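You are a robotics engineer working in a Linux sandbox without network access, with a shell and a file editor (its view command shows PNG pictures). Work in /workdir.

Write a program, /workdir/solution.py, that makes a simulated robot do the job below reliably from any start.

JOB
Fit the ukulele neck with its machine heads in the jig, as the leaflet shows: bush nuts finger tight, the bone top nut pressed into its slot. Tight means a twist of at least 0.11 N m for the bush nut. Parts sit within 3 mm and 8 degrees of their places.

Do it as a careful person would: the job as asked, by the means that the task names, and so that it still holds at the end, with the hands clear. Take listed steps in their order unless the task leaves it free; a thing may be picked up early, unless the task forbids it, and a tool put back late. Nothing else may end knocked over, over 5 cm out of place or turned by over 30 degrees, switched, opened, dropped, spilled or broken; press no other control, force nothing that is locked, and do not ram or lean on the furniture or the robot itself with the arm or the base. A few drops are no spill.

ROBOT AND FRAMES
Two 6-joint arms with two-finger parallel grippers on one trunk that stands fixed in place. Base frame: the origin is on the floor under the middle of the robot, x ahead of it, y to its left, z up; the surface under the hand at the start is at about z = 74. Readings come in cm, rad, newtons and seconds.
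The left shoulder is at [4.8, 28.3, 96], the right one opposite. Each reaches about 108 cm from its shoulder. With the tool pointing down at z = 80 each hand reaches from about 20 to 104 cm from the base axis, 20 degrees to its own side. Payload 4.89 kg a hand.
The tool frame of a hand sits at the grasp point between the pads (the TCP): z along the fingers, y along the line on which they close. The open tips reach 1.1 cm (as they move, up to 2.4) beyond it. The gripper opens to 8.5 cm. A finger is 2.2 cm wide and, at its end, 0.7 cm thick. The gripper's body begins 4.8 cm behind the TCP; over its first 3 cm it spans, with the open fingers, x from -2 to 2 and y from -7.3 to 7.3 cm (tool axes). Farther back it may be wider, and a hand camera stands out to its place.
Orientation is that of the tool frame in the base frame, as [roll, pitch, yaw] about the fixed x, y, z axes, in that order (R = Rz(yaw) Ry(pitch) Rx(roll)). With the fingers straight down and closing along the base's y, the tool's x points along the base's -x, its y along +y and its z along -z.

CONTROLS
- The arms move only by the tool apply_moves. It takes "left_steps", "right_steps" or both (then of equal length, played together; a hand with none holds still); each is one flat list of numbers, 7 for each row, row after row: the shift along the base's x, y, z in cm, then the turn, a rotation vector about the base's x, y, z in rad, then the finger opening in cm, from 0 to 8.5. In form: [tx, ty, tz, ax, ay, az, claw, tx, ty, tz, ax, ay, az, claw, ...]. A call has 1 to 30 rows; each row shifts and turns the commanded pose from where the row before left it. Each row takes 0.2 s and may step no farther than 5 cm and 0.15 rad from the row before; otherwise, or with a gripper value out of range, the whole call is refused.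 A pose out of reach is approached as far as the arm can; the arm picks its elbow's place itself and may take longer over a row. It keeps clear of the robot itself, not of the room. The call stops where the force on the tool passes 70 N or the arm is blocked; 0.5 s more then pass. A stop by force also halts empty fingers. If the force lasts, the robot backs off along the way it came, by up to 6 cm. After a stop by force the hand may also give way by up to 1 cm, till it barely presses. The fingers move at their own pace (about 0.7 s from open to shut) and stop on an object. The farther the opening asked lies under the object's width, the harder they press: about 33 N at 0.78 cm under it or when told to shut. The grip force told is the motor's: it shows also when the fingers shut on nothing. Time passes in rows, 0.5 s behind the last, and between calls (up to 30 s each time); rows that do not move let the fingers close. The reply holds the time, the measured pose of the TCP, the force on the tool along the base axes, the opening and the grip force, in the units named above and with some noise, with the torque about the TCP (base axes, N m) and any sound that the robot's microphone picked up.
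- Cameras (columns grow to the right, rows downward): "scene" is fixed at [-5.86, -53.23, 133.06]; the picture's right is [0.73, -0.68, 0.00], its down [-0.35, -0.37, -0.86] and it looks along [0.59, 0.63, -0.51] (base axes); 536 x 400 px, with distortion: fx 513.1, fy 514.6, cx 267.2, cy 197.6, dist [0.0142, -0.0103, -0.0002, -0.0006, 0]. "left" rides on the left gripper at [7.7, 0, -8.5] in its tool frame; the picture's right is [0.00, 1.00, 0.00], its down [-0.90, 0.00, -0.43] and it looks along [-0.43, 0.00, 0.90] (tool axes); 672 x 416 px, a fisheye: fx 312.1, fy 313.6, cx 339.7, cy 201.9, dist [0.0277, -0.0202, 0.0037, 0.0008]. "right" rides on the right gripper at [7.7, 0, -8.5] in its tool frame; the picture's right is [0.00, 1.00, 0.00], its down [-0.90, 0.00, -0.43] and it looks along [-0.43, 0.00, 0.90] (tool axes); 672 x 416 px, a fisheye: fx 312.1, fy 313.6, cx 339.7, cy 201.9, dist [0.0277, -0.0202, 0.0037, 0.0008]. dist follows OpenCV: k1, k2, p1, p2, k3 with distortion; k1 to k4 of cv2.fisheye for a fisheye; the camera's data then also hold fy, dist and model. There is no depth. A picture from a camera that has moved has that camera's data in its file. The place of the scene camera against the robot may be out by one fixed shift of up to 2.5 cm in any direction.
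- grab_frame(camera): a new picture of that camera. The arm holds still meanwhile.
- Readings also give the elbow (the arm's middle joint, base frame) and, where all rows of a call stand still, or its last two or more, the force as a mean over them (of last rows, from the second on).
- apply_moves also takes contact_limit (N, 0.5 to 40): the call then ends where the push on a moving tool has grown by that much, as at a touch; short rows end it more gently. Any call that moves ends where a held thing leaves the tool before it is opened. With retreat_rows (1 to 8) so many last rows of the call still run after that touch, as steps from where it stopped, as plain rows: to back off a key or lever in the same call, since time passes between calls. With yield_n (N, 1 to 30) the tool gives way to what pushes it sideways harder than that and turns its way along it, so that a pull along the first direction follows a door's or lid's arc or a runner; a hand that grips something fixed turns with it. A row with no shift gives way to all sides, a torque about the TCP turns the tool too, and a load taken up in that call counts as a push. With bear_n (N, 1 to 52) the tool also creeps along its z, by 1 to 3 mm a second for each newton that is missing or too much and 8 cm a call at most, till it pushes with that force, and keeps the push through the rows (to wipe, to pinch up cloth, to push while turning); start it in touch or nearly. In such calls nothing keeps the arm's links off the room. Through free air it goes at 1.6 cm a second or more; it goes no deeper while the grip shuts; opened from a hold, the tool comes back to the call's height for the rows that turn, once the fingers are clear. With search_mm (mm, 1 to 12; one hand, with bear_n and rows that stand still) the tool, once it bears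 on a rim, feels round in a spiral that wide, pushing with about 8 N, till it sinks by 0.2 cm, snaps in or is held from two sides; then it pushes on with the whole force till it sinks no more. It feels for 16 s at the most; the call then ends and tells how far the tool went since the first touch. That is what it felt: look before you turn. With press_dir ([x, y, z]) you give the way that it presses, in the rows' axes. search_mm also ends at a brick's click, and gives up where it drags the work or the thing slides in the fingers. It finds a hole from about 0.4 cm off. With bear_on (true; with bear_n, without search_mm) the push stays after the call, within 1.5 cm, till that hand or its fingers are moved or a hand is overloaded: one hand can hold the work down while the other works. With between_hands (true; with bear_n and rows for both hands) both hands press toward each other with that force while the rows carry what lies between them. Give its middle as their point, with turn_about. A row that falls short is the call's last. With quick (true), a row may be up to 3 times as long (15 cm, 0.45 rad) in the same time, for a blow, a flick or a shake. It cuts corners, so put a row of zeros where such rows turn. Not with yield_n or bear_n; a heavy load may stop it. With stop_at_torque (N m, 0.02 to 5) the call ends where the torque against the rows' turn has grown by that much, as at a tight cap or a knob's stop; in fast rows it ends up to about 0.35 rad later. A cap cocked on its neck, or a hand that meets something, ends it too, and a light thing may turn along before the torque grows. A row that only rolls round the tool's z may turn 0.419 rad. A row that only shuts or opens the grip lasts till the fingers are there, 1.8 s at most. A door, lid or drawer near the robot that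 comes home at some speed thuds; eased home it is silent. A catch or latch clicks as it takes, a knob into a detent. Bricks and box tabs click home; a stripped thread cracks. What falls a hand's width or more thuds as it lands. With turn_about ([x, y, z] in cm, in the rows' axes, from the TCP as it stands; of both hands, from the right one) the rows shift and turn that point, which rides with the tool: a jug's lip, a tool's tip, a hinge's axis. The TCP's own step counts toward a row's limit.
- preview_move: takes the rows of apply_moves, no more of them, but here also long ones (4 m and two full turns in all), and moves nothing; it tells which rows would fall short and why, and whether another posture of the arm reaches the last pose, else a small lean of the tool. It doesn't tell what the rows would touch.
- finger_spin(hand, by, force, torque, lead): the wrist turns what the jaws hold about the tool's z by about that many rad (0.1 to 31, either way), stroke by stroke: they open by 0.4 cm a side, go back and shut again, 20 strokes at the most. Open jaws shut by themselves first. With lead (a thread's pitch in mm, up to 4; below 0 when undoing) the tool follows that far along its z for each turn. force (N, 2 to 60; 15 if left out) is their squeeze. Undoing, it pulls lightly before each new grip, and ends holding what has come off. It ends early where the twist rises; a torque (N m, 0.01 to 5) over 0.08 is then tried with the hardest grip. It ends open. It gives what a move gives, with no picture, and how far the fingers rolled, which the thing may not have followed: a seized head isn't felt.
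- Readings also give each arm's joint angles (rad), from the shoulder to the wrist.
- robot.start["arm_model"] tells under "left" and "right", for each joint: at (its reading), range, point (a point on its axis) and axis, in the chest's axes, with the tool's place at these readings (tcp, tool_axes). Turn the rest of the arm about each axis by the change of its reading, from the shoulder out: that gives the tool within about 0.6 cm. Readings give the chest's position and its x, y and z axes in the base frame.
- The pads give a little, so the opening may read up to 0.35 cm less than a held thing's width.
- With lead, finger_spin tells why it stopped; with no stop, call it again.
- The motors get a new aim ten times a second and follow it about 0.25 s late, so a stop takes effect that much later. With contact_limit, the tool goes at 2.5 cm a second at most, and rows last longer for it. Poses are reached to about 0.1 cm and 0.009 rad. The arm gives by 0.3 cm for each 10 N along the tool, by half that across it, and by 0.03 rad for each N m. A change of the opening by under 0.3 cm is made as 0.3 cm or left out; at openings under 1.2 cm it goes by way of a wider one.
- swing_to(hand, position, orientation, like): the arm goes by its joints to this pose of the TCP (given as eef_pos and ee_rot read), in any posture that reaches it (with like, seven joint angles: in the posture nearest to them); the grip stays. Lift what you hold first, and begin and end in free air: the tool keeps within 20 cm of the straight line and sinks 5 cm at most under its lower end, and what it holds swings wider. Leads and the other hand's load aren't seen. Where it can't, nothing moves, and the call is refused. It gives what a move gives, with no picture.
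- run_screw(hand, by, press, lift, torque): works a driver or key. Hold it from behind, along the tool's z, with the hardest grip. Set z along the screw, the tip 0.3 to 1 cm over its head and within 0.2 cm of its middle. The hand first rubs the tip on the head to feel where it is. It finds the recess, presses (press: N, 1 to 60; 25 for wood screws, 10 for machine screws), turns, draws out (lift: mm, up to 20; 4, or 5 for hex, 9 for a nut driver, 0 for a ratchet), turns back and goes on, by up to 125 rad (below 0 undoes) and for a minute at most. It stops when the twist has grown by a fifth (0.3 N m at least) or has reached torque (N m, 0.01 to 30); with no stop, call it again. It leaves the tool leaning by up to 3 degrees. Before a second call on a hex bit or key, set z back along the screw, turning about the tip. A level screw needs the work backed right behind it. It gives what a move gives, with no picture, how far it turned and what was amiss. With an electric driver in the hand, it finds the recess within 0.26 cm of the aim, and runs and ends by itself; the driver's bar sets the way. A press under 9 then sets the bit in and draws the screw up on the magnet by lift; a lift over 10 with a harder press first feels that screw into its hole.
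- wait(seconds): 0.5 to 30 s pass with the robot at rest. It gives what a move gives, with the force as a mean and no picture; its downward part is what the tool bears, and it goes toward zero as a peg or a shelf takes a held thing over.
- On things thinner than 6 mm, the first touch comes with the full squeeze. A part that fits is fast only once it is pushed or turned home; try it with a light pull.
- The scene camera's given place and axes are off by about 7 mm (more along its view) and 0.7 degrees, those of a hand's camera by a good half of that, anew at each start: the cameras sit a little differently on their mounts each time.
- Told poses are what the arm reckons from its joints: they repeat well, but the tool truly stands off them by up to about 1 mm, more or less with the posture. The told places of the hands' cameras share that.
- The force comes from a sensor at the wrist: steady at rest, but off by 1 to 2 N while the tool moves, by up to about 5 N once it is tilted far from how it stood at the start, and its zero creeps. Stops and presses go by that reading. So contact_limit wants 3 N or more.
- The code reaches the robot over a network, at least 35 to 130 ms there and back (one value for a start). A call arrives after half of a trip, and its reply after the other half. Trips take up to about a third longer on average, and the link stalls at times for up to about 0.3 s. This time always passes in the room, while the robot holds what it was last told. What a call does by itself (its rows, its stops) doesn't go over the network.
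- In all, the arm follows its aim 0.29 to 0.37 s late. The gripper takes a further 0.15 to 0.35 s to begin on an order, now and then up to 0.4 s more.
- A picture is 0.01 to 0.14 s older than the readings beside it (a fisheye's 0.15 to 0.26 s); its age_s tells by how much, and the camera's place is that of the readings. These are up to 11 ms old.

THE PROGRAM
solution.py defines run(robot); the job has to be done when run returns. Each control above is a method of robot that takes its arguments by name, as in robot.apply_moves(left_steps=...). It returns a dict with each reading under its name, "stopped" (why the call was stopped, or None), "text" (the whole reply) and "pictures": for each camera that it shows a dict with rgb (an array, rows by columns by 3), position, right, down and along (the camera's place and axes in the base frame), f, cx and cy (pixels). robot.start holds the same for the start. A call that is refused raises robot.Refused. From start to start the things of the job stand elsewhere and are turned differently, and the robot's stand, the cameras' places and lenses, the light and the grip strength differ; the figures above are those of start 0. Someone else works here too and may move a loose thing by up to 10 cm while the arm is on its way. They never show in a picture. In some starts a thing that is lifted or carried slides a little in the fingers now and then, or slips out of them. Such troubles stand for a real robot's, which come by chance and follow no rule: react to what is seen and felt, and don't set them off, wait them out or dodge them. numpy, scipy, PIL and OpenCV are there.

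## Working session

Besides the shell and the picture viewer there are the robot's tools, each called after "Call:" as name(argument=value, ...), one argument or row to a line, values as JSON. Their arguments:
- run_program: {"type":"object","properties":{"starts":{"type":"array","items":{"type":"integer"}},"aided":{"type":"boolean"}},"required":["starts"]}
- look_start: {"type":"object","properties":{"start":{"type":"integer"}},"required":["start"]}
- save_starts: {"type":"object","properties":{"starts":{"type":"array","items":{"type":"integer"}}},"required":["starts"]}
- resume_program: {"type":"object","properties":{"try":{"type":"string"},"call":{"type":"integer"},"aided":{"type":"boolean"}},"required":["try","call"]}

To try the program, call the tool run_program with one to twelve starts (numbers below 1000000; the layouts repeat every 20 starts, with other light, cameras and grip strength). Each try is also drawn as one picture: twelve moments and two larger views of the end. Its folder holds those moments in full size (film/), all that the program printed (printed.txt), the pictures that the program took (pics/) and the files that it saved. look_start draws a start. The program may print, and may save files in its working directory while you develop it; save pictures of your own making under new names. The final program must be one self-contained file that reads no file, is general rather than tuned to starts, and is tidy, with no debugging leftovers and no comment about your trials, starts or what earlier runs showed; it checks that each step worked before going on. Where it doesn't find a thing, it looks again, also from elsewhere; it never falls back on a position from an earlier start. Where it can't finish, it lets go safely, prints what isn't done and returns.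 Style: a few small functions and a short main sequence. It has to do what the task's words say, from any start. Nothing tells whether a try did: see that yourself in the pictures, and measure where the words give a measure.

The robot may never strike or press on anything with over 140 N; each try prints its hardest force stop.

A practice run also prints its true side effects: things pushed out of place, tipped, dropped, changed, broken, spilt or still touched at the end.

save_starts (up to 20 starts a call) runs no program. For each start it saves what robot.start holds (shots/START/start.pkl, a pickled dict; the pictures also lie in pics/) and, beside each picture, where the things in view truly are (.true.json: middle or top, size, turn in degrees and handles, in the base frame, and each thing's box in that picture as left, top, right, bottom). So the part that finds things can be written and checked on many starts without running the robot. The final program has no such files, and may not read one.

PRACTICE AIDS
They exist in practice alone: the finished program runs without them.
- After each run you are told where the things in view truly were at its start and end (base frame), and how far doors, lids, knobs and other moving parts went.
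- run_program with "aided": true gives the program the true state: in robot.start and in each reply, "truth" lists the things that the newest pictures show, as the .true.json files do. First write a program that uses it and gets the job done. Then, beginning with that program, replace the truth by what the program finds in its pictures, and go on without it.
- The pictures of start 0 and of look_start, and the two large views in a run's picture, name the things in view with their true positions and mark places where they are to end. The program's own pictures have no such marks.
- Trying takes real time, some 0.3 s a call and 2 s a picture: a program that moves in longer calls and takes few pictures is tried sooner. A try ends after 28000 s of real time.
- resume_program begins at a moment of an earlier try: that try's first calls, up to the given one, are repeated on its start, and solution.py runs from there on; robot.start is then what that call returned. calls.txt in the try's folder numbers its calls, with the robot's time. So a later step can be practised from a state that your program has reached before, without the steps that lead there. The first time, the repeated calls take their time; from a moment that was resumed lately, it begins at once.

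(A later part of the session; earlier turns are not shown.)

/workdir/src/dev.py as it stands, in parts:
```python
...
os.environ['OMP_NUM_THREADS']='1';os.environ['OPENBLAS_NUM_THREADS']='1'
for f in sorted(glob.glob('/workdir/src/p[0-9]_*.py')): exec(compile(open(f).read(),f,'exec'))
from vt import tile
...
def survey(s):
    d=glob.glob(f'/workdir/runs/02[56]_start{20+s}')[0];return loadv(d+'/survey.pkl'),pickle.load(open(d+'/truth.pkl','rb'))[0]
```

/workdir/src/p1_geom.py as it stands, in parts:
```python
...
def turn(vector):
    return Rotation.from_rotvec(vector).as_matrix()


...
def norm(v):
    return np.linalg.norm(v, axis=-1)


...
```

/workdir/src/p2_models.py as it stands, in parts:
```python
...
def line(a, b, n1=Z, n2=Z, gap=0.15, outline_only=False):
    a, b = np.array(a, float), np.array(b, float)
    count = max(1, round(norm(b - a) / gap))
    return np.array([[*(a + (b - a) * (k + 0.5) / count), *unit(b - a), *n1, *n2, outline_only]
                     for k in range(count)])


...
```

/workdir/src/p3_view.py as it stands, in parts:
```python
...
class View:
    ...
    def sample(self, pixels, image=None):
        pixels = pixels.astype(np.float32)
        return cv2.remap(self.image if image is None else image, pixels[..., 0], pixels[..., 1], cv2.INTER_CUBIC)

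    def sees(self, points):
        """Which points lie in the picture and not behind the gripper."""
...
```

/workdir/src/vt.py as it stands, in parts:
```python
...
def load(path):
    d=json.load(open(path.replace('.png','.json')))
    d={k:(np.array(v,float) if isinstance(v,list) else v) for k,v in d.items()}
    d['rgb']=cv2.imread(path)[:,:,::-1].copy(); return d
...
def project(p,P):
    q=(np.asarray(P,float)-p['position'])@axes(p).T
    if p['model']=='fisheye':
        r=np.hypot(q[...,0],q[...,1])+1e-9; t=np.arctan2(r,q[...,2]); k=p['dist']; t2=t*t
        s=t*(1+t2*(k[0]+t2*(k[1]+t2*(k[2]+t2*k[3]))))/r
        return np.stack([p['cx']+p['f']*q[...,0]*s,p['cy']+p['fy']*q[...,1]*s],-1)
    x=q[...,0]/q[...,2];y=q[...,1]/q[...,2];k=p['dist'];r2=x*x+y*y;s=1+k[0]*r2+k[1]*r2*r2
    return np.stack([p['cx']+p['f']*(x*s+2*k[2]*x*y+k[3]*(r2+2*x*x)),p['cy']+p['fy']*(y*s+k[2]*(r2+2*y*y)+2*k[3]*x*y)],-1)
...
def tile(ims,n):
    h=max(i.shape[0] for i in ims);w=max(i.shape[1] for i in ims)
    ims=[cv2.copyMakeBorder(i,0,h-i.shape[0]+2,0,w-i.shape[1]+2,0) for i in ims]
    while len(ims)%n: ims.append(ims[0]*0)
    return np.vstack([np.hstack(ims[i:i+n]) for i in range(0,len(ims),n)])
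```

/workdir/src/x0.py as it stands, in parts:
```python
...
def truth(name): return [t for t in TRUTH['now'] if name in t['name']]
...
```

Call:
run_program(
  starts=[30,31,32,33,34,35,36,37,38,39],
  aided=true,
)

```text
start 30: the program ran to its end; ended at 50 s after 44 calls; force stops 0; side effects: none; picture: runs/026_start30/film.png
truly, at the start (base frame, cm): ukulele neck middle [40.4, -9.4, 76.7], turned -87.0 degrees; machine head middle [38.8, 18.6, 76.3], turned -139.0 degrees; bush washer middle [53.9, -8.6, 75.7], turned -87.0 degrees; machine head middle [52.4, 15.3, 76.3], turned -113.0 degrees; bush washer middle [54.1, -12.8, 75.7], turned -87.0 degrees; machine head middle [52.5, 24.9, 76.3], turned -156.0 degrees; bush washer middle [54.3, -17.0, 75.7], turned -87.0 degrees; machine head middle [50.7, 5.6, 76.3], turned 172.0 degrees; bush washer middle [54.5, -21.1, 75.7], turned -87.0 degrees; bush nut middle [57.1, 0.2, 74.4], turned -153.0 degrees; bush nut middle [56.4, 8.8, 74.4], turned -132.0 degrees; bush nut middle [52.6, -2.6, 74.4], turned 12.0 degrees; bush nut middle [50.0, -13.0, 75.2], turned -119.0 degrees; bone top nut middle [47.7, -6.4, 74.5], turned -179.0 degrees; address label middle [58.8, 34.0, 81.5], turned -90.0 degrees; label feeder middle [63.1, 34.0, 77.7], turned -90.0 degrees
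truly, at the end (base frame, cm): ukulele neck middle [40.4, -9.4, 76.7], turned -87.0 degrees; machine head middle [38.8, 18.6, 76.3], turned -139.0 degrees; bush washer middle [53.9, -8.6, 75.7], turned -87.0 degrees; machine head middle [52.4, 15.3, 76.3], turned -113.0 degrees; bush washer middle [54.1, -12.8, 75.7], turned -87.0 degrees; machine head middle [52.5, 24.9, 76.3], turned -156.0 degrees; bush washer middle [54.3, -17.0, 75.7], turned -87.0 degrees; machine head middle [50.7, 5.6, 76.3], turned 172.0 degrees; bush washer middle [54.5, -21.1, 75.7], turned -87.0 degrees; bush nut middle [57.1, 0.2, 74.4], turned -153.0 degrees; bush nut middle [56.4, 8.8, 74.4], turned -132.0 degrees; bush nut middle [52.6, -2.6, 74.4], turned 12.0 degrees; bush nut middle [50.0, -13.0, 75.2], turned -119.0 degrees; bone top nut middle [47.7, -6.4, 74.5], turned -179.0 degrees; blue mailer right outer wall middle [48.2, 50.2, 74.1], turned to -0.0 degrees (shut 90.0, open 0.0); new board middle [52.5, -50.0, 75.2], turned -90.0 degrees
truly, parts that move: blue mailer right inner wall turns from 90 (shut) to 0 (open) degrees: -0 at the start, -0 to -0 on the way, -0 at the end; blue mailer right outer wall turns from 90 (shut) to 0 (open) degrees: -0 at the start, -0 to -0 on the way, -0 at the end
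0.8824572243856341
0.8847857053265491

start 31: the program ran to its end; ended at 53 s after 44 calls; force stops 0; side effects: none; picture: runs/026_start31/film.png
truly, at the start (base frame, cm): ukulele neck middle [42.5, -29.2, 76.8], turned -111.0 degrees; machine head middle [49.4, 18.6, 76.3], turned -89.0 degrees; bush washer middle [52.3, -13.5, 75.7], turned -94.0 degrees; machine head middle [49.5, 4.1, 76.3], turned -112.0 degrees; bush washer middle [52.0, -17.7, 75.7], turned -94.0 degrees; machine head middle [56.7, 7.0, 76.3], turned 3.0 degrees; bush washer middle [51.7, -21.8, 75.7], turned -94.0 degrees; machine head middle [50.5, -2.0, 76.3], turned -95.0 degrees; bush washer middle [51.4, -26.0, 75.7], turned -94.0 degrees; bush nut middle [61.1, 16.7, 74.4], turned 51.0 degrees; bush nut middle [56.3, 17.0, 74.4], turned -130.0 degrees; bush nut middle [56.9, -20.2, 74.4], turned 151.0 degrees; bush nut middle [57.2, -3.6, 74.4], turned -152.0 degrees; bone top nut middle [49.3, -30.7, 75.3], turned -4.0 degrees; address label middle [58.8, 29.0, 81.5], turned -90.0 degrees; fittings board middle [49.9, -22.3, 74.8], turned -94.0 degrees
truly, at the end (base frame, cm): ukulele neck middle [42.5, -29.2, 76.8], turned -111.0 degrees; machine head middle [49.4, 18.6, 76.3], turned -89.0 degrees; bush washer middle [52.3, -13.5, 75.7], turned -94.0 degrees; machine head middle [49.5, 4.1, 76.3], turned -112.0 degrees; bush washer middle [52.0, -17.7, 75.7], turned -94.0 degrees; machine head middle [56.7, 7.0, 76.3], turned 3.0 degrees; bush washer middle [51.7, -21.8, 75.7], turned -94.0 degrees; machine head middle [50.5, -2.0, 76.3], turned -95.0 degrees; bush washer middle [51.4, -26.0, 75.7], turned -94.0 degrees; bush nut middle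 [61.1, 16.7, 74.4], turned 51.0 degrees; bush nut middle [56.3, 17.0, 74.4], turned -130.0 degrees; bush nut middle [56.9, -20.2, 74.4], turned 151.0 degrees; bush nut middle [57.2, -3.6, 74.4], turned -152.0 degrees; bone top nut middle [49.3, -30.7, 75.3], turned -4.0 degrees; new board middle [52.5, -55.0, 75.2], turned -90.0 degrees; blue mailer right outer wall middle [48.2, 45.2, 74.1], turned to -0.0 degrees (shut 90.0, open 0.0)
truly, parts that move: blue mailer right wall top turns from 90 (shut) to 0 (open) degrees: -0 at the start, -0 to -0 on the way, -0 at the end; blue mailer right inner wall turns from 90 (shut) to 0 (open) degrees: -0 at the start, -0 to -0 on the way, -0 at the end; blue mailer right lid wing turns from 90 (shut) to 0 (open) degrees: 0 at the start, 0 to 0 on the way, 0 at the end; blue mailer right outer wall turns from 90 (shut) to 0 (open) degrees: -0 at the start, -0 to -0 on the way, -0 at the end; blue mailer right front ear turns from 90 (shut) to 0 (open) degrees: -0 at the start, -0 to -0 on the way, -0 at the end
0.8746689071059346
0.8948924106997364

start 32: the program ran to its end; ended at 50 s after 44 calls; force stops 0; side effects: none; picture: runs/026_start32/film.png
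truly, at the start (base frame, cm): ukulele neck middle [59.9, -7.2, 76.8], turned -160.0 degrees; machine head middle [63.3, 34.0, 76.3], turned -117.0 degrees; bush washer middle [58.3, 2.5, 75.7], turned -90.0 degrees; machine head middle [59.6, 18.5, 76.3], turned 157.0 degrees; bush washer middle [58.3, -1.7, 75.7], turned -90.0 degrees; machine head middle [48.4, 29.6, 76.3], turned 52.0 degrees; bush washer middle [58.3, -5.9, 75.7], turned -90.0 degrees; machine head middle [57.0, 11.7, 76.3], turned -71.0 degrees; bush washer middle [58.3, -10.1, 75.7], turned -90.0 degrees; bush nut middle [54.5, 2.5, 75.2], turned -90.0 degrees; bush nut middle [59.6, 6.3, 74.4], turned 7.0 degrees; bush nut middle [61.7, -6.3, 74.4], turned 63.0 degrees; bush nut middle [52.1, -17.1, 74.8], turned 45.0 degrees; bone top nut middle [61.7, -17.7, 74.3], turned 18.0 degrees; address label middle [63.8, 44.0, 81.5], turned -90.0 degrees; label feeder middle [68.1, 44.0, 77.7], turned -90.0 degrees
truly, at the end (base frame, cm): ukulele neck middle [59.9, -7.2, 76.8], turned -160.0 degrees; machine head middle [63.3, 34.0, 76.3], turned -117.0 degrees; bush washer middle [58.3, 2.5, 75.7], turned -90.0 degrees; machine head middle [59.6, 18.5, 76.3], turned 157.0 degrees; bush washer middle [58.3, -1.7, 75.7], turned -90.0 degrees; machine head middle [48.4, 29.6, 76.3], turned 52.0 degrees; bush washer middle [58.3, -5.9, 75.7], turned -90.0 degrees; machine head middle [57.0, 11.7, 76.3], turned -71.0 degrees; bush washer middle [58.3, -10.1, 75.7], turned -90.0 degrees; bush nut middle [54.5, 2.5, 75.2], turned -90.0 degrees; bush nut middle [59.6, 6.3, 74.4], turned 7.0 degrees; bush nut middle [61.7, -6.3, 74.4], turned 63.0 degrees; bush nut middle [52.1, -17.1, 74.8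], turned 45.0 degrees; bone top nut middle [61.7, -17.7, 74.3], turned 18.0 degrees; phaser pedal middle [60.0, -56.0, 78.3], turned -90.0 degrees; address label middle [63.8, 44.0, 81.5], turned -90.0 degrees
truly, parts that move: blue mailer right inner wall turns from 90 (shut) to 0 (open) degrees: -0 at the start, -0 to -0 on the way, -0 at the end
0.8635211170642567
0.878446081336631

start 33: the program ran to its end; ended at 53 s after 44 calls; force stops 0; side effects: none; picture: runs/026_start33/film.png
truly, at the start (base frame, cm): ukulele neck middle [48.9, 1.4, 76.7], turned -86.0 degrees; machine head middle [66.5, 32.5, 76.3], turned 151.0 degrees; bush washer middle [63.3, 2.5, 75.7], turned -90.0 degrees; machine head middle [59.0, 17.6, 76.3], turned -12.0 degrees; bush washer middle [63.3, -1.7, 75.7], turned -90.0 degrees; machine head middle [49.0, 28.1, 76.3], turned 141.0 degrees; bush washer middle [63.3, -5.9, 75.7], turned -90.0 degrees; machine head middle [60.5, 11.2, 76.3], turned -89.0 degrees; bush washer middle [63.3, -10.1, 75.7], turned -90.0 degrees; bush nut middle [59.5, 6.6, 74.4], turned 112.0 degrees; bush nut middle [66.8, 10.3, 74.4], turned -94.0 degrees; bush nut middle [67.2, -18.0, 74.4], turned 57.0 degrees; bush nut middle [60.2, -18.9, 74.8], turned 12.0 degrees; bone top nut middle [65.6, -14.4, 75.2], turned -87.0 degrees; fittings board middle [61.5, -6.5, 74.8], turned -90.0 degrees; neck stand middle [49.0, -0.2, 74.8], turned -86.0 degrees
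truly, at the end (base frame, cm): ukulele neck middle [48.9, 1.4, 76.7], turned -86.0 degrees; machine head middle [66.5, 32.5, 76.3], turned 151.0 degrees; bush washer middle [63.3, 2.5, 75.7], turned -90.0 degrees; machine head middle [59.0, 17.6, 76.3], turned -12.0 degrees; bush washer middle [63.3, -1.7, 75.7], turned -90.0 degrees; machine head middle [49.0, 28.1, 76.3], turned 141.0 degrees; bush washer middle [63.3, -5.9, 75.7], turned -90.0 degrees; machine head middle [60.5, 11.2, 76.3], turned -89.0 degrees; bush washer middle [63.3, -10.1, 75.7], turned -90.0 degrees; bush nut middle [59.5, 6.6, 74.4], turned 112.0 degrees; bush nut middle [66.8, 10.3, 74.4], turned -94.0 degrees; bush nut middle [67.2, -18.0, 74.4], turned 57.0 degrees; bush nut middle [60.2, -18.9, 74.8], turned 12.0 degrees; bone top nut middle [65.6, -14.4, 75.2], turned -87.0 degrees; blue mailer right front ear middle [50.3, 61.3, 74.1], turned to -0.0 degrees (shut 90.0, open 0.0); blue mailer right inner wall middle [58.2, 53.9, 74.1], turned to -0.0 degrees (shut 90.0, open 0.0)
truly, parts that move: blue mailer right inner wall turns from 90 (shut) to 0 (open) degrees: -0 at the start, -0 to -0 on the way, -0 at the end; blue mailer right front ear turns from 90 (shut) to 0 (open) degrees: -0 at the start, -0 to -0 on the way, -0 at the end
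0.8787201557526122
0.8884695501426555

start 34: the program ran to its end; ended at 54 s after 44 calls; force stops 0; side effects: none; picture: runs/026_start34/film.png
truly, at the start (base frame, cm): ukulele neck middle [55.0, -20.4, 76.5], turned -92.0 degrees; machine head middle [63.8, 21.7, 76.3], turned -53.0 degrees; bush washer middle [63.3, -2.5, 75.7], turned -90.0 degrees; machine head middle [61.2, 12.2, 76.3], turned -176.0 degrees; bush washer middle [63.3, -6.7, 75.7], turned -90.0 degrees; machine head middle [51.0, 30.3, 76.3], turned 47.0 degrees; bush washer middle [63.3, -10.9, 75.7], turned -90.0 degrees; machine head middle [62.9, 4.0, 76.3], turned -179.0 degrees; bush washer middle [63.3, -15.1, 75.7], turned -90.0 degrees; bush nut middle [45.3, 3.3, 74.4], turned -91.0 degrees; bush nut middle [45.0, -5.6, 74.4], turned 143.0 degrees; bush nut middle [67.4, 5.8, 74.4], turned -59.0 degrees; bone top nut middle [65.7, -24.1, 75.0], turned -150.0 degrees; neck stand middle [51.0, -1.8, 74.8], turned -90.0 degrees; address label middle [68.8, 39.0, 81.5], turned -90.0 degrees; fittings board middle [61.5, -11.5, 74.8], turned -90.0 degrees
truly, at the end (base frame, cm): ukulele neck middle [55.0, -20.4, 76.5], turned -92.0 degrees; machine head middle [63.8, 21.7, 76.3], turned -53.0 degrees; bush washer middle [63.3, -2.5, 75.7], turned -90.0 degrees; machine head middle [61.2, 12.2, 76.3], turned -176.0 degrees; bush washer middle [63.3, -6.7, 75.7], turned -90.0 degrees; machine head middle [51.0, 30.3, 76.3], turned 47.0 degrees; bush washer middle [63.3, -10.9, 75.7], turned -90.0 degrees; machine head middle [62.9, 4.0, 76.3], turned -179.0 degrees; bush washer middle [63.3, -15.1, 75.7], turned -90.0 degrees; bush nut middle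 [45.3, 3.3, 74.4], turned -91.0 degrees; bush nut middle [45.0, -5.6, 74.4], turned 143.0 degrees; bush nut middle [67.4, 5.8, 74.4], turned -59.0 degrees; bone top nut middle [65.7, -24.1, 75.0], turned -150.0 degrees; blue mailer right front ear middle [50.3, 56.3, 74.1], turned to -0.0 degrees (shut 90.0, open 0.0); blue mailer right inner wall middle [58.2, 48.9, 74.1], turned to -0.0 degrees (shut 90.0, open 0.0); blue mailer right wall top middle [58.2, 52.0, 74.1], turned to -0.0 degrees (shut 90.0, open 0.0)
truly, parts that move: blue mailer right inner wall turns from 90 (shut) to 0 (open) degrees: -0 at the start, -0 to -0 on the way, -0 at the end; blue mailer right wall top turns from 90 (shut) to 0 (open) degrees: -0 at the start, -0 to -0 on the way, -0 at the end; blue mailer right front ear turns from 90 (shut) to 0 (open) degrees: -0 at the start, -0 to -0 on the way, -0 at the end
0.8842132094912171
0.8511861748300982

start 35: the program ran to its end; ended at 51 s after 44 calls; force stops 0; side effects: none; picture: runs/026_start35/film.png
truly, at the start (base frame, cm): ukulele neck middle [49.9, -8.2, 76.8], turned 97.0 degrees; machine head middle [51.7, 29.9, 76.3], turned -65.0 degrees; bush washer middle [63.3, 7.5, 75.7], turned -90.0 degrees; machine head middle [63.8, 43.4, 76.3], turned -15.0 degrees; bush washer middle [63.3, 3.3, 75.7], turned -90.0 degrees; machine head middle [60.3, 26.4, 76.3], turned 115.0 degrees; bush washer middle [63.3, -0.9, 75.7], turned -90.0 degrees; machine head middle [60.2, 15.0, 76.3], turned -104.0 degrees; bush washer middle [63.3, -5.1, 75.7], turned -90.0 degrees; bush nut middle [64.8, -8.9, 75.2], turned 135.0 degrees; bush nut middle [55.8, -15.9, 74.4], turned 110.0 degrees; bush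 nut middle [67.4, -5.2, 74.4], turned 56.0 degrees; bush nut middle [56.9, -10.7, 74.4], turned 165.0 degrees; bone top nut middle [64.2, -15.1, 74.5], turned -5.0 degrees; address label middle [68.8, 49.0, 81.5], turned -90.0 degrees; new board middle [62.5, -35.0, 75.2], turned -90.0 degrees
truly, at the end (base frame, cm): ukulele neck middle [49.9, -8.2, 76.8], turned 97.0 degrees; machine head middle [51.7, 29.9, 76.3], turned -65.0 degrees; bush washer middle [63.3, 7.5, 75.7], turned -90.0 degrees; machine head middle [63.8, 43.4, 76.3], turned -15.0 degrees; bush washer middle [63.3, 3.3, 75.7], turned -90.0 degrees; machine head middle [60.3, 26.4, 76.3], turned 115.0 degrees; bush washer middle [63.3, -0.9, 75.7], turned -90.0 degrees; machine head middle [60.2, 15.0, 76.3], turned -104.0 degrees; bush washer middle [63.3, -5.1, 75.7], turned -90.0 degrees; bush nut middle [64.8, -8.9, 75.2], turned 135.0 degrees; bush nut middle [55.8, -15.9, 74.4], turned 110.0 degrees; bush nut middle [67.4, -5.2, 74.4], turned 56.0 degrees; bush nut middle [56.9, -10.7, 74.4], turned 165.0 degrees; bone top nut middle [64.2, -15.1, 74.5], turned -5.0 degrees; phaser pedal middle [65.0, -51.0, 78.3], turned -90.0 degrees; address label middle [68.8, 49.0, 81.5], turned -90.0 degrees
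truly, parts that move: blue mailer right inner wall turns from 90 (shut) to 0 (open) degrees: -0 at the start, -0 to -0 on the way, -0 at the end
0.8656332008987045
0.8431019031447691

start 36: the program ran to its end; ended at 52 s after 44 calls; force stops 0; side effects: none; picture: runs/026_start36/film.png
truly, at the start (base frame, cm): ukulele neck middle [41.0, -0.2, 76.7], turned -90.0 degrees; machine head middle [54.8, 8.7, 76.3], turned -108.0 degrees; bush washer middle [53.3, -2.5, 75.7], turned -90.0 degrees; machine head middle [39.2, 28.3, 76.3], turned 157.0 degrees; bush washer middle [53.3, -6.7, 75.7], turned -90.0 degrees; machine head middle [50.5, 15.3, 76.3], turned 46.0 degrees; bush washer middle [53.3, -10.9, 75.7], turned -90.0 degrees; machine head middle [56.9, 19.8, 76.3], turned -175.0 degrees; bush washer middle [53.3, -15.1, 75.7], turned -90.0 degrees; bush nut middle [57.2, -21.6, 74.4], turned 87.0 degrees; bush nut middle [54.6, 29.0, 74.4], turned -14.0 degrees; bush nut middle [53.1, 3.9, 74.4], turned 141.0 degrees; bush nut middle [34.9, -7.8, 74.4], turned -69.0 degrees; bone top nut middle [48.7, -19.1, 75.3], turned 123.0 degrees; address label middle [58.8, 39.0, 81.5], turned -90.0 degrees; label feeder middle [63.1, 39.0, 77.7], turned -90.0 degrees
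truly, at the end (base frame, cm): ukulele neck middle [41.0, -0.2, 76.7], turned -90.0 degrees; machine head middle [54.8, 8.7, 76.3], turned -108.0 degrees; bush washer middle [53.3, -2.5, 75.7], turned -90.0 degrees; machine head middle [39.2, 28.3, 76.3], turned 157.0 degrees; bush washer middle [53.3, -6.7, 75.7], turned -90.0 degrees; machine head middle [50.5, 15.3, 76.3], turned 46.0 degrees; bush washer middle [53.3, -10.9, 75.7], turned -90.0 degrees; machine head middle [56.9, 19.8, 76.3], turned -175.0 degrees; bush washer middle [53.3, -15.1, 75.7], turned -90.0 degrees; bush nut middle [57.2, -21.6, 74.4], turned 87.0 degrees; bush nut middle [54.6, 29.0, 74.4], turned -14.0 degrees; bush nut middle [53.1, 3.9, 74.4], turned 141.0 degrees; bush nut middle [34.9, -7.8, 74.4], turned -69.0 degrees; bone top nut middle [48.7, -19.1, 75.3], turned 123.0 degrees; address label middle [58.8, 39.0, 81.5], turned -90.0 degrees; phaser pedal middle [55.0, -61.0, 78.3], turned -90.0 degrees
truly, parts that move: blue mailer right inner wall turns from 90 (shut) to 0 (open) degrees: -0 at the start, -0 to -0 on the way, -0 at the end
0.8813751773904803
0.8457826749167645

start 37: the program ran to its end; ended at 52 s after 44 calls; force stops 0; side effects: none; picture: runs/026_start37/film.png
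truly, at the start (base frame, cm): ukulele neck middle [54.3, -5.0, 76.8], turned 170.0 degrees; machine head middle [48.7, 12.8, 76.3], turned -105.0 degrees; bush washer middle [53.3, -2.6, 75.8], turned -90.0 degrees; machine head middle [41.9, 30.0, 76.3], turned -72.0 degrees; bush washer middle [53.3, -6.7, 75.7], turned -90.0 degrees; machine head middle [50.5, 18.8, 76.3], turned 55.0 degrees; bush washer middle [53.3, -10.9, 75.7], turned -90.0 degrees; machine head middle [51.6, 7.1, 76.3], turned -84.0 degrees; bush washer middle [53.3, -15.1, 75.7], turned -90.0 degrees; bush nut middle [56.7, -21.5, 74.4], turned 45.0 degrees; bush nut middle [57.2, -0.5, 74.4], turned 135.0 degrees; bush nut middle [57.4, -14.7, 74.4], turned -116.0 degrees; bush nut middle [41.0, -22.1, 74.4], turned 24.0 degrees; bone top nut middle [50.7, -24.6, 74.3], turned 117.0 degrees; back plate middle [62.0, -43.0, 74.8], turned -90.0 degrees; new board middle [52.5, -45.0, 75.2], turned -90.0 degrees
truly, at the end (base frame, cm): ukulele neck middle [54.3, -5.0, 76.8], turned 170.0 degrees; machine head middle [48.7, 12.8, 76.3], turned -105.0 degrees; bush washer middle [53.3, -2.6, 75.8], turned -90.0 degrees; machine head middle [41.9, 30.0, 76.3], turned -72.0 degrees; bush washer middle [53.3, -6.7, 75.7], turned -90.0 degrees; machine head middle [50.5, 18.8, 76.3], turned 55.0 degrees; bush washer middle [53.3, -10.9, 75.7], turned -90.0 degrees; machine head middle [51.6, 7.1, 76.3], turned -84.0 degrees; bush washer middle [53.3, -15.1, 75.7], turned -90.0 degrees; bush nut middle [56.7, -21.5, 74.4], turned 45.0 degrees; bush nut middle [57.2, -0.5, 74.4], turned 135.0 degrees; bush nut middle [57.4, -14.7, 74.4], turned -116.0 degrees; bush nut middle [41.0, -22.1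, 74.4], turned 24.0 degrees; bone top nut middle [50.7, -24.6, 74.3], turned 117.0 degrees; address label middle [58.8, 39.0, 81.5], turned -90.0 degrees; blue mailer right inner wall middle [48.2, 48.9, 74.1], turned to -0.0 degrees (shut 90.0, open 0.0)
truly, parts that move: blue mailer right inner wall turns from 90 (shut) to 0 (open) degrees: -0 at the start, -0 to -0 on the way, -0 at the end
0.8588315318002253
0.8449332033416843

start 38: the program ran to its end; ended at 49 s after 44 calls; force stops 0; side effects: none; picture: runs/026_start38/film.png
truly, at the start (base frame, cm): ukulele neck middle [51.7, -1.4, 76.7], turned -92.0 degrees; machine head middle [60.1, 19.8, 76.3], turned -159.0 degrees; bush washer middle [63.3, -2.5, 75.7], turned -90.0 degrees; machine head middle [60.8, 30.2, 76.3], turned 136.0 degrees; bush washer middle [63.3, -6.7, 75.7], turned -90.0 degrees; machine head middle [71.6, 28.5, 76.3], turned -7.0 degrees; bush washer middle [63.3, -10.9, 75.7], turned -90.0 degrees; machine head middle [61.8, 10.0, 76.3], turned -99.0 degrees; bush washer middle [63.3, -15.1, 75.7], turned -90.0 degrees; bush nut middle [62.9, 4.1, 74.4], turned -108.0 degrees; bush nut middle [44.8, -3.6, 74.4], turned -119.0 degrees; bush nut middle [58.3, -16.6, 75.2], turned 15.0 degrees; bush nut middle [67.1, -22.4, 74.4], turned -152.0 degrees; bone top nut middle [52.5, -24.4, 74.5], turned 94.0 degrees; address label middle [68.8, 39.0, 81.5], turned -90.0 degrees; label feeder middle [73.1, 39.0, 77.7], turned -90.0 degrees
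truly, at the end (base frame, cm): ukulele neck middle [51.7, -1.4, 76.7], turned -92.0 degrees; machine head middle [60.1, 19.8, 76.3], turned -159.0 degrees; bush washer middle [63.3, -2.5, 75.7], turned -90.0 degrees; machine head middle [60.8, 30.2, 76.3], turned 136.0 degrees; bush washer middle [63.3, -6.7, 75.7], turned -90.0 degrees; machine head middle [71.6, 28.5, 76.3], turned -7.0 degrees; bush washer middle [63.3, -10.9, 75.7], turned -90.0 degrees; machine head middle [61.8, 10.0, 76.3], turned -99.0 degrees; bush washer middle [63.3, -15.1, 75.7], turned -90.0 degrees; bush nut middle [62.9, 4.1, 74.4], turned -108.0 degrees; bush nut middle [44.8, -3.6, 74.4], turned -119.0 degrees; bush nut middle [58.3, -16.6, 75.2], turned 15.0 degrees; bush nut middle [67.1, -22.4, 74.4], turned -152.0 degrees; bone top nut middle [52.5, -24.4, 74.5], turned 94.0 degrees; blue mailer right front ear middle [50.3, 56.3, 74.1], turned to -0.0 degrees (shut 90.0, open 0.0); blue mailer right inner wall middle [58.2, 48.9, 74.1], turned to -0.0 degrees (shut 90.0, open 0.0)
truly, parts that move: blue mailer right inner wall turns from 90 (shut) to 0 (open) degrees: -0 at the start, -0 to -0 on the way, -0 at the end; blue mailer right wall top turns from 90 (shut) to 0 (open) degrees: -0 at the start, -0 to -0 on the way, -0 at the end; blue mailer right front ear turns from 90 (shut) to 0 (open) degrees: -0 at the start, -0 to -0 on the way, -0 at the end
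0.8412482935923336
0.8693490400200569

start 39: the program ran to its end; ended at 50 s after 44 calls; force stops 0; side effects: none; picture: runs/026_start39/film.png
truly, at the start (base frame, cm): ukulele neck middle [46.5, -1.3, 76.7], turned -91.0 degrees; machine head middle [49.9, 27.7, 76.3], turned -2.0 degrees; bush washer middle [58.3, -7.5, 75.7], turned -90.0 degrees; machine head middle [61.9, 23.2, 76.3], turned 21.0 degrees; bush washer middle [58.3, -11.7, 75.7], turned -90.0 degrees; machine head middle [54.7, 19.1, 76.3], turned 11.0 degrees; bush washer middle [58.3, -15.9, 75.7], turned -90.0 degrees; machine head middle [54.9, 5.4, 76.3], turned -26.0 degrees; bush washer middle [58.3, -20.1, 75.7], turned -90.0 degrees; bush nut middle [38.2, 5.1, 74.4], turned -118.0 degrees; bush nut middle [62.4, -4.0, 74.4], turned 79.0 degrees; bush nut middle [60.1, 0.3, 74.4], turned -131.0 degrees; bush nut middle [59.2, -26.7, 75.2], turned -155.0 degrees; bone top nut middle [53.8, -8.0, 75.3], turned 117.0 degrees; address label middle [63.8, 34.0, 81.5], turned -90.0 degrees; label feeder middle [68.1, 34.0, 77.7], turned -90.0 degrees
truly, at the end (base frame, cm): ukulele neck middle [46.5, -1.3, 76.7], turned -91.0 degrees; machine head middle [49.9, 27.7, 76.3], turned -2.0 degrees; bush washer middle [58.3, -7.5, 75.7], turned -90.0 degrees; machine head middle [61.9, 23.2, 76.3], turned 21.0 degrees; bush washer middle [58.3, -11.7, 75.7], turned -90.0 degrees; machine head middle [54.7, 19.1, 76.3], turned 11.0 degrees; bush washer middle [58.3, -15.9, 75.7], turned -90.0 degrees; machine head middle [54.9, 5.4, 76.3], turned -26.0 degrees; bush washer middle [58.3, -20.1, 75.7], turned -90.0 degrees; bush nut middle [38.2, 5.1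, 74.4], turned -118.0 degrees; bush nut middle [62.4, -4.0, 74.4], turned 79.0 degrees; bush nut middle [60.1, 0.3, 74.4], turned -131.0 degrees; bush nut middle [59.2, -26.7, 75.2], turned -155.0 degrees; bone top nut middle [53.8, -8.0, 75.3], turned 117.0 degrees; blue mailer right front ear middle [45.3, 51.3, 74.1], turned to -0.0 degrees (shut 90.0, open 0.0); blue mailer right outer wall middle [53.2, 50.2, 74.1], turned to -0.0 degrees (shut 90.0, open 0.0)
truly, parts that move: blue mailer right inner wall turns from 90 (shut) to 0 (open) degrees: -0 at the start, -0 to -0 on the way, -0 at the end; blue mailer right wall top turns from 90 (shut) to 0 (open) degrees: -0 at the start, -0 to -0 on the way, -0 at the end; blue mailer right front ear turns from 90 (shut) to 0 (open) degrees: -0 at the start, -0 to -0 on the way, -0 at the end; blue mailer right outer wall turns from 90 (shut) to 0 (open) degrees: -0 at the start, -0 to -0 on the way, -0 at the end
0.87234898983563
0.8766579980317603
```

```bash
cd /workdir
cat > /tmp/a.py <<'EOF'
import sys,warnings;warnings.simplefilter('ignore');sys.path.insert(0,'/workdir/src')
exec(open('/workdir/src/dev.py').read())
ims=[];J=[(64,9.6),(64,9.6),(64,14.6),(69,14.6),(74,19.6),(69,14.6),(74,9.6),(69,9.6),(69,4.6),(69,19.6),(64,9.6),(64,4.6),(69,19.6),(74,19.6),(74,14.6),(74,24.6),(64,14.6),(64,14.6),(74,14.6),(69,9.6)]
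for s in range(20):
    V,T=survey(s);j=J[s]
    xs=np.arange(j[0]+16,j[0]-36,-.22);ys=np.arange(j[1]+33,j[1]-50,-.22);P=np.stack([*np.meshgrid(xs,ys,indexing='ij'),np.full((len(xs),len(ys)),74.5)],-1)
    A=[]
    for v in V:
        ok=v.sees(P.reshape(-1,3)).reshape(P.shape[:2])&(norm(P-v.camera.p)<50);a=v.sample(v.project(P),v.rgb.astype(np.float32));a[~ok]=np.nan;A.append(a)
    im=np.clip(np.nan_to_num(np.nanmedian(A,0)),0,255).astype(np.uint8)[:,:,::-1].copy();cv2.putText(im,str(s),(3,15),0,.6,(0,255,255),2)
    cv2.circle(im,(int(33/.22),int(16/.22)),2,(0,0,255),-1);cv2.line(im,(0,int(6/.22)),(999,int(6/.22)),(0,0,255),1);ims.append(im)
cv2.imwrite('/workdir/v/a.png',tile(ims,4))
EOF
python3 /tmp/a.py
```

```text
(no output)
```

View /workdir/v/a.png

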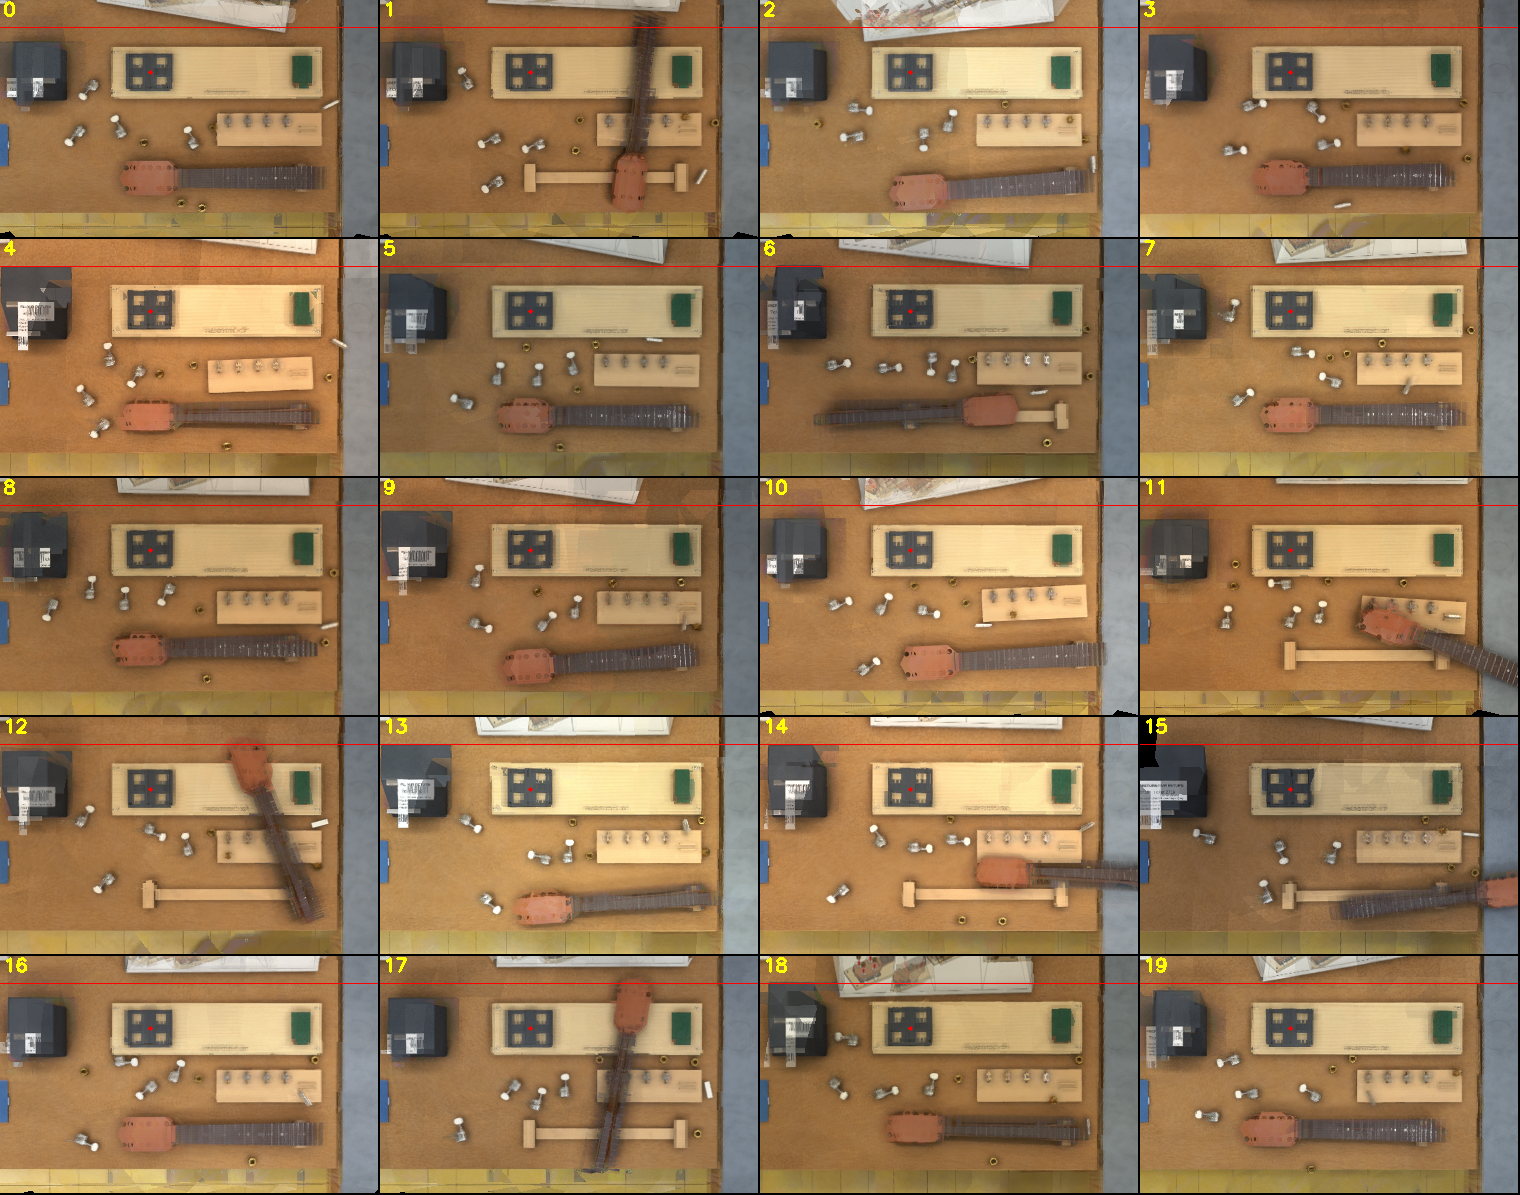

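```bash
cd /workdir; cat > /tmp/a.py <<'EOF'
import sys,warnings;warnings.simplefilter('ignore');sys.path.insert(0,'/workdir/src')
exec(open('/workdir/src/dev.py').read())
from scipy.optimize import minimize
for s,j in((2,(64,14.6)),(18,(74,14.6))):
    V,T=survey(s);V=[V[3],V[4],V[9]]
    def cost(q):
        d,yaw,lean=q;u,w=np.meshgrid(np.arange(-12,8,.2),np.arange(2,12,.2));R=turn(yaw*Z)
        P=np.array([j[0]+d,j[1],74])+(u[...,None]*Y+w[...,None]*np.array([np.sin(lean),0,np.cos(lean)]))@R.T
        A=[(v.sample(v.project(P))[...,0],v.sees(P.reshape(-1,3)).reshape(u.shape)) for v in V];c=0
        for a,b in((0,1),(0,2),(1,2)):
            m=A[a][1]&A[b][1]
            if m.sum()>300: c+=np.corrcoef(A[a][0][m],A[b][0][m])[0,1]
        return -c
    b=min(((cost(q),q) for q in product(np.arange(6,10,.5),np.arange(-.2,.2,.05),np.arange(.2,1,.08))));r=minimize(cost,b[1],method='Nelder-Mead');print(s,r.fun,r.x,np.degrees(r.x[1:]))
EOF
python3 /tmp/a.py; python3 - <<'EOF'
import pickle
T,M=pickle.load(open('/workdir/runs/025_start22/truth.pkl','rb'))
for t in T:
    if t['name'] not in('machine head','bush nut','bush washer'): print({k:v for k,v in t.items() if k in('name','centre','size','yaw','tilt')})
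print([t for t in T if t['name']=='machine head'][0])
EOF
```

```text
2 -2.8831232917261556 [7.861 0.115 0.511] [ 6.565 29.283]
18 -1.977599543381399 [7.088 0.072 0.513] [ 4.154 29.416]
{'name': 'ukulele neck', 'centre': [39.1, -2.4, 76.7], 'size': [41.6, 7.0, 2.3], 'yaw': -86.0, 'tilt': 0}
{'name': 'bone top nut', 'centre': [43.9, -25.5, 74.5], 'size': [0.6, 3.6, 1.1], 'yaw': -86.0, 'tilt': 0}
{'name': 'address label', 'centre': [58.8, 39.0, 81.5], 'size': [6.0, 8.0, 0.0], 'yaw': -90.0, 'tilt': 0}
{'name': 'blue mailer right inner wall', 'centre': [48.2, 48.9, 74.1]}
{'name': 'phaser pedal', 'centre': [55.0, -61.0, 78.3], 'size': [11.8, 5.8, 4.9], 'yaw': -90.0, 'tilt': 0}
{'name': 'neck stand', 'centre': [39.2, -4.0, 74.8], 'size': [35.2, 6.0, 1.6], 'yaw': -86.0, 'tilt': 0}
{'name': 'leaflet', 'centre': [82.8, 4.9, 87.3], 'size': [42.0, 19.3, 26.5], 'yaw': -84.0, 'tilt': 0}
{'name': 'label feeder', 'centre': [63.1, 39.0, 77.7], 'size': [12.0, 11.8, 7.5], 'yaw': -90.0, 'tilt': 0}
{'name': 'new board', 'centre': [52.5, -45.0, 75.2], 'size': [5.8, 4.4, 2.4], 'yaw': -90.0, 'tilt': 0}
{'name': 'back plate', 'centre': [62.0, -43.0, 74.8], 'size': [11.8, 5.8, 1.6], 'yaw': -90.0, 'tilt': 0}
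{'name': 'fittings board', 'centre': [51.5, -11.5, 74.8], 'size': [23.0, 7.2, 1.6], 'yaw': -90.0, 'tilt': 0}
{'name': 'machine head', 'centre': [50.0, 27.2, 76.3], 'size': [2.6, 5.1, 4.6], 'yaw': 11.0, 'tilt': 0, 'foot_top_z': [74.0, 78.6]}
```

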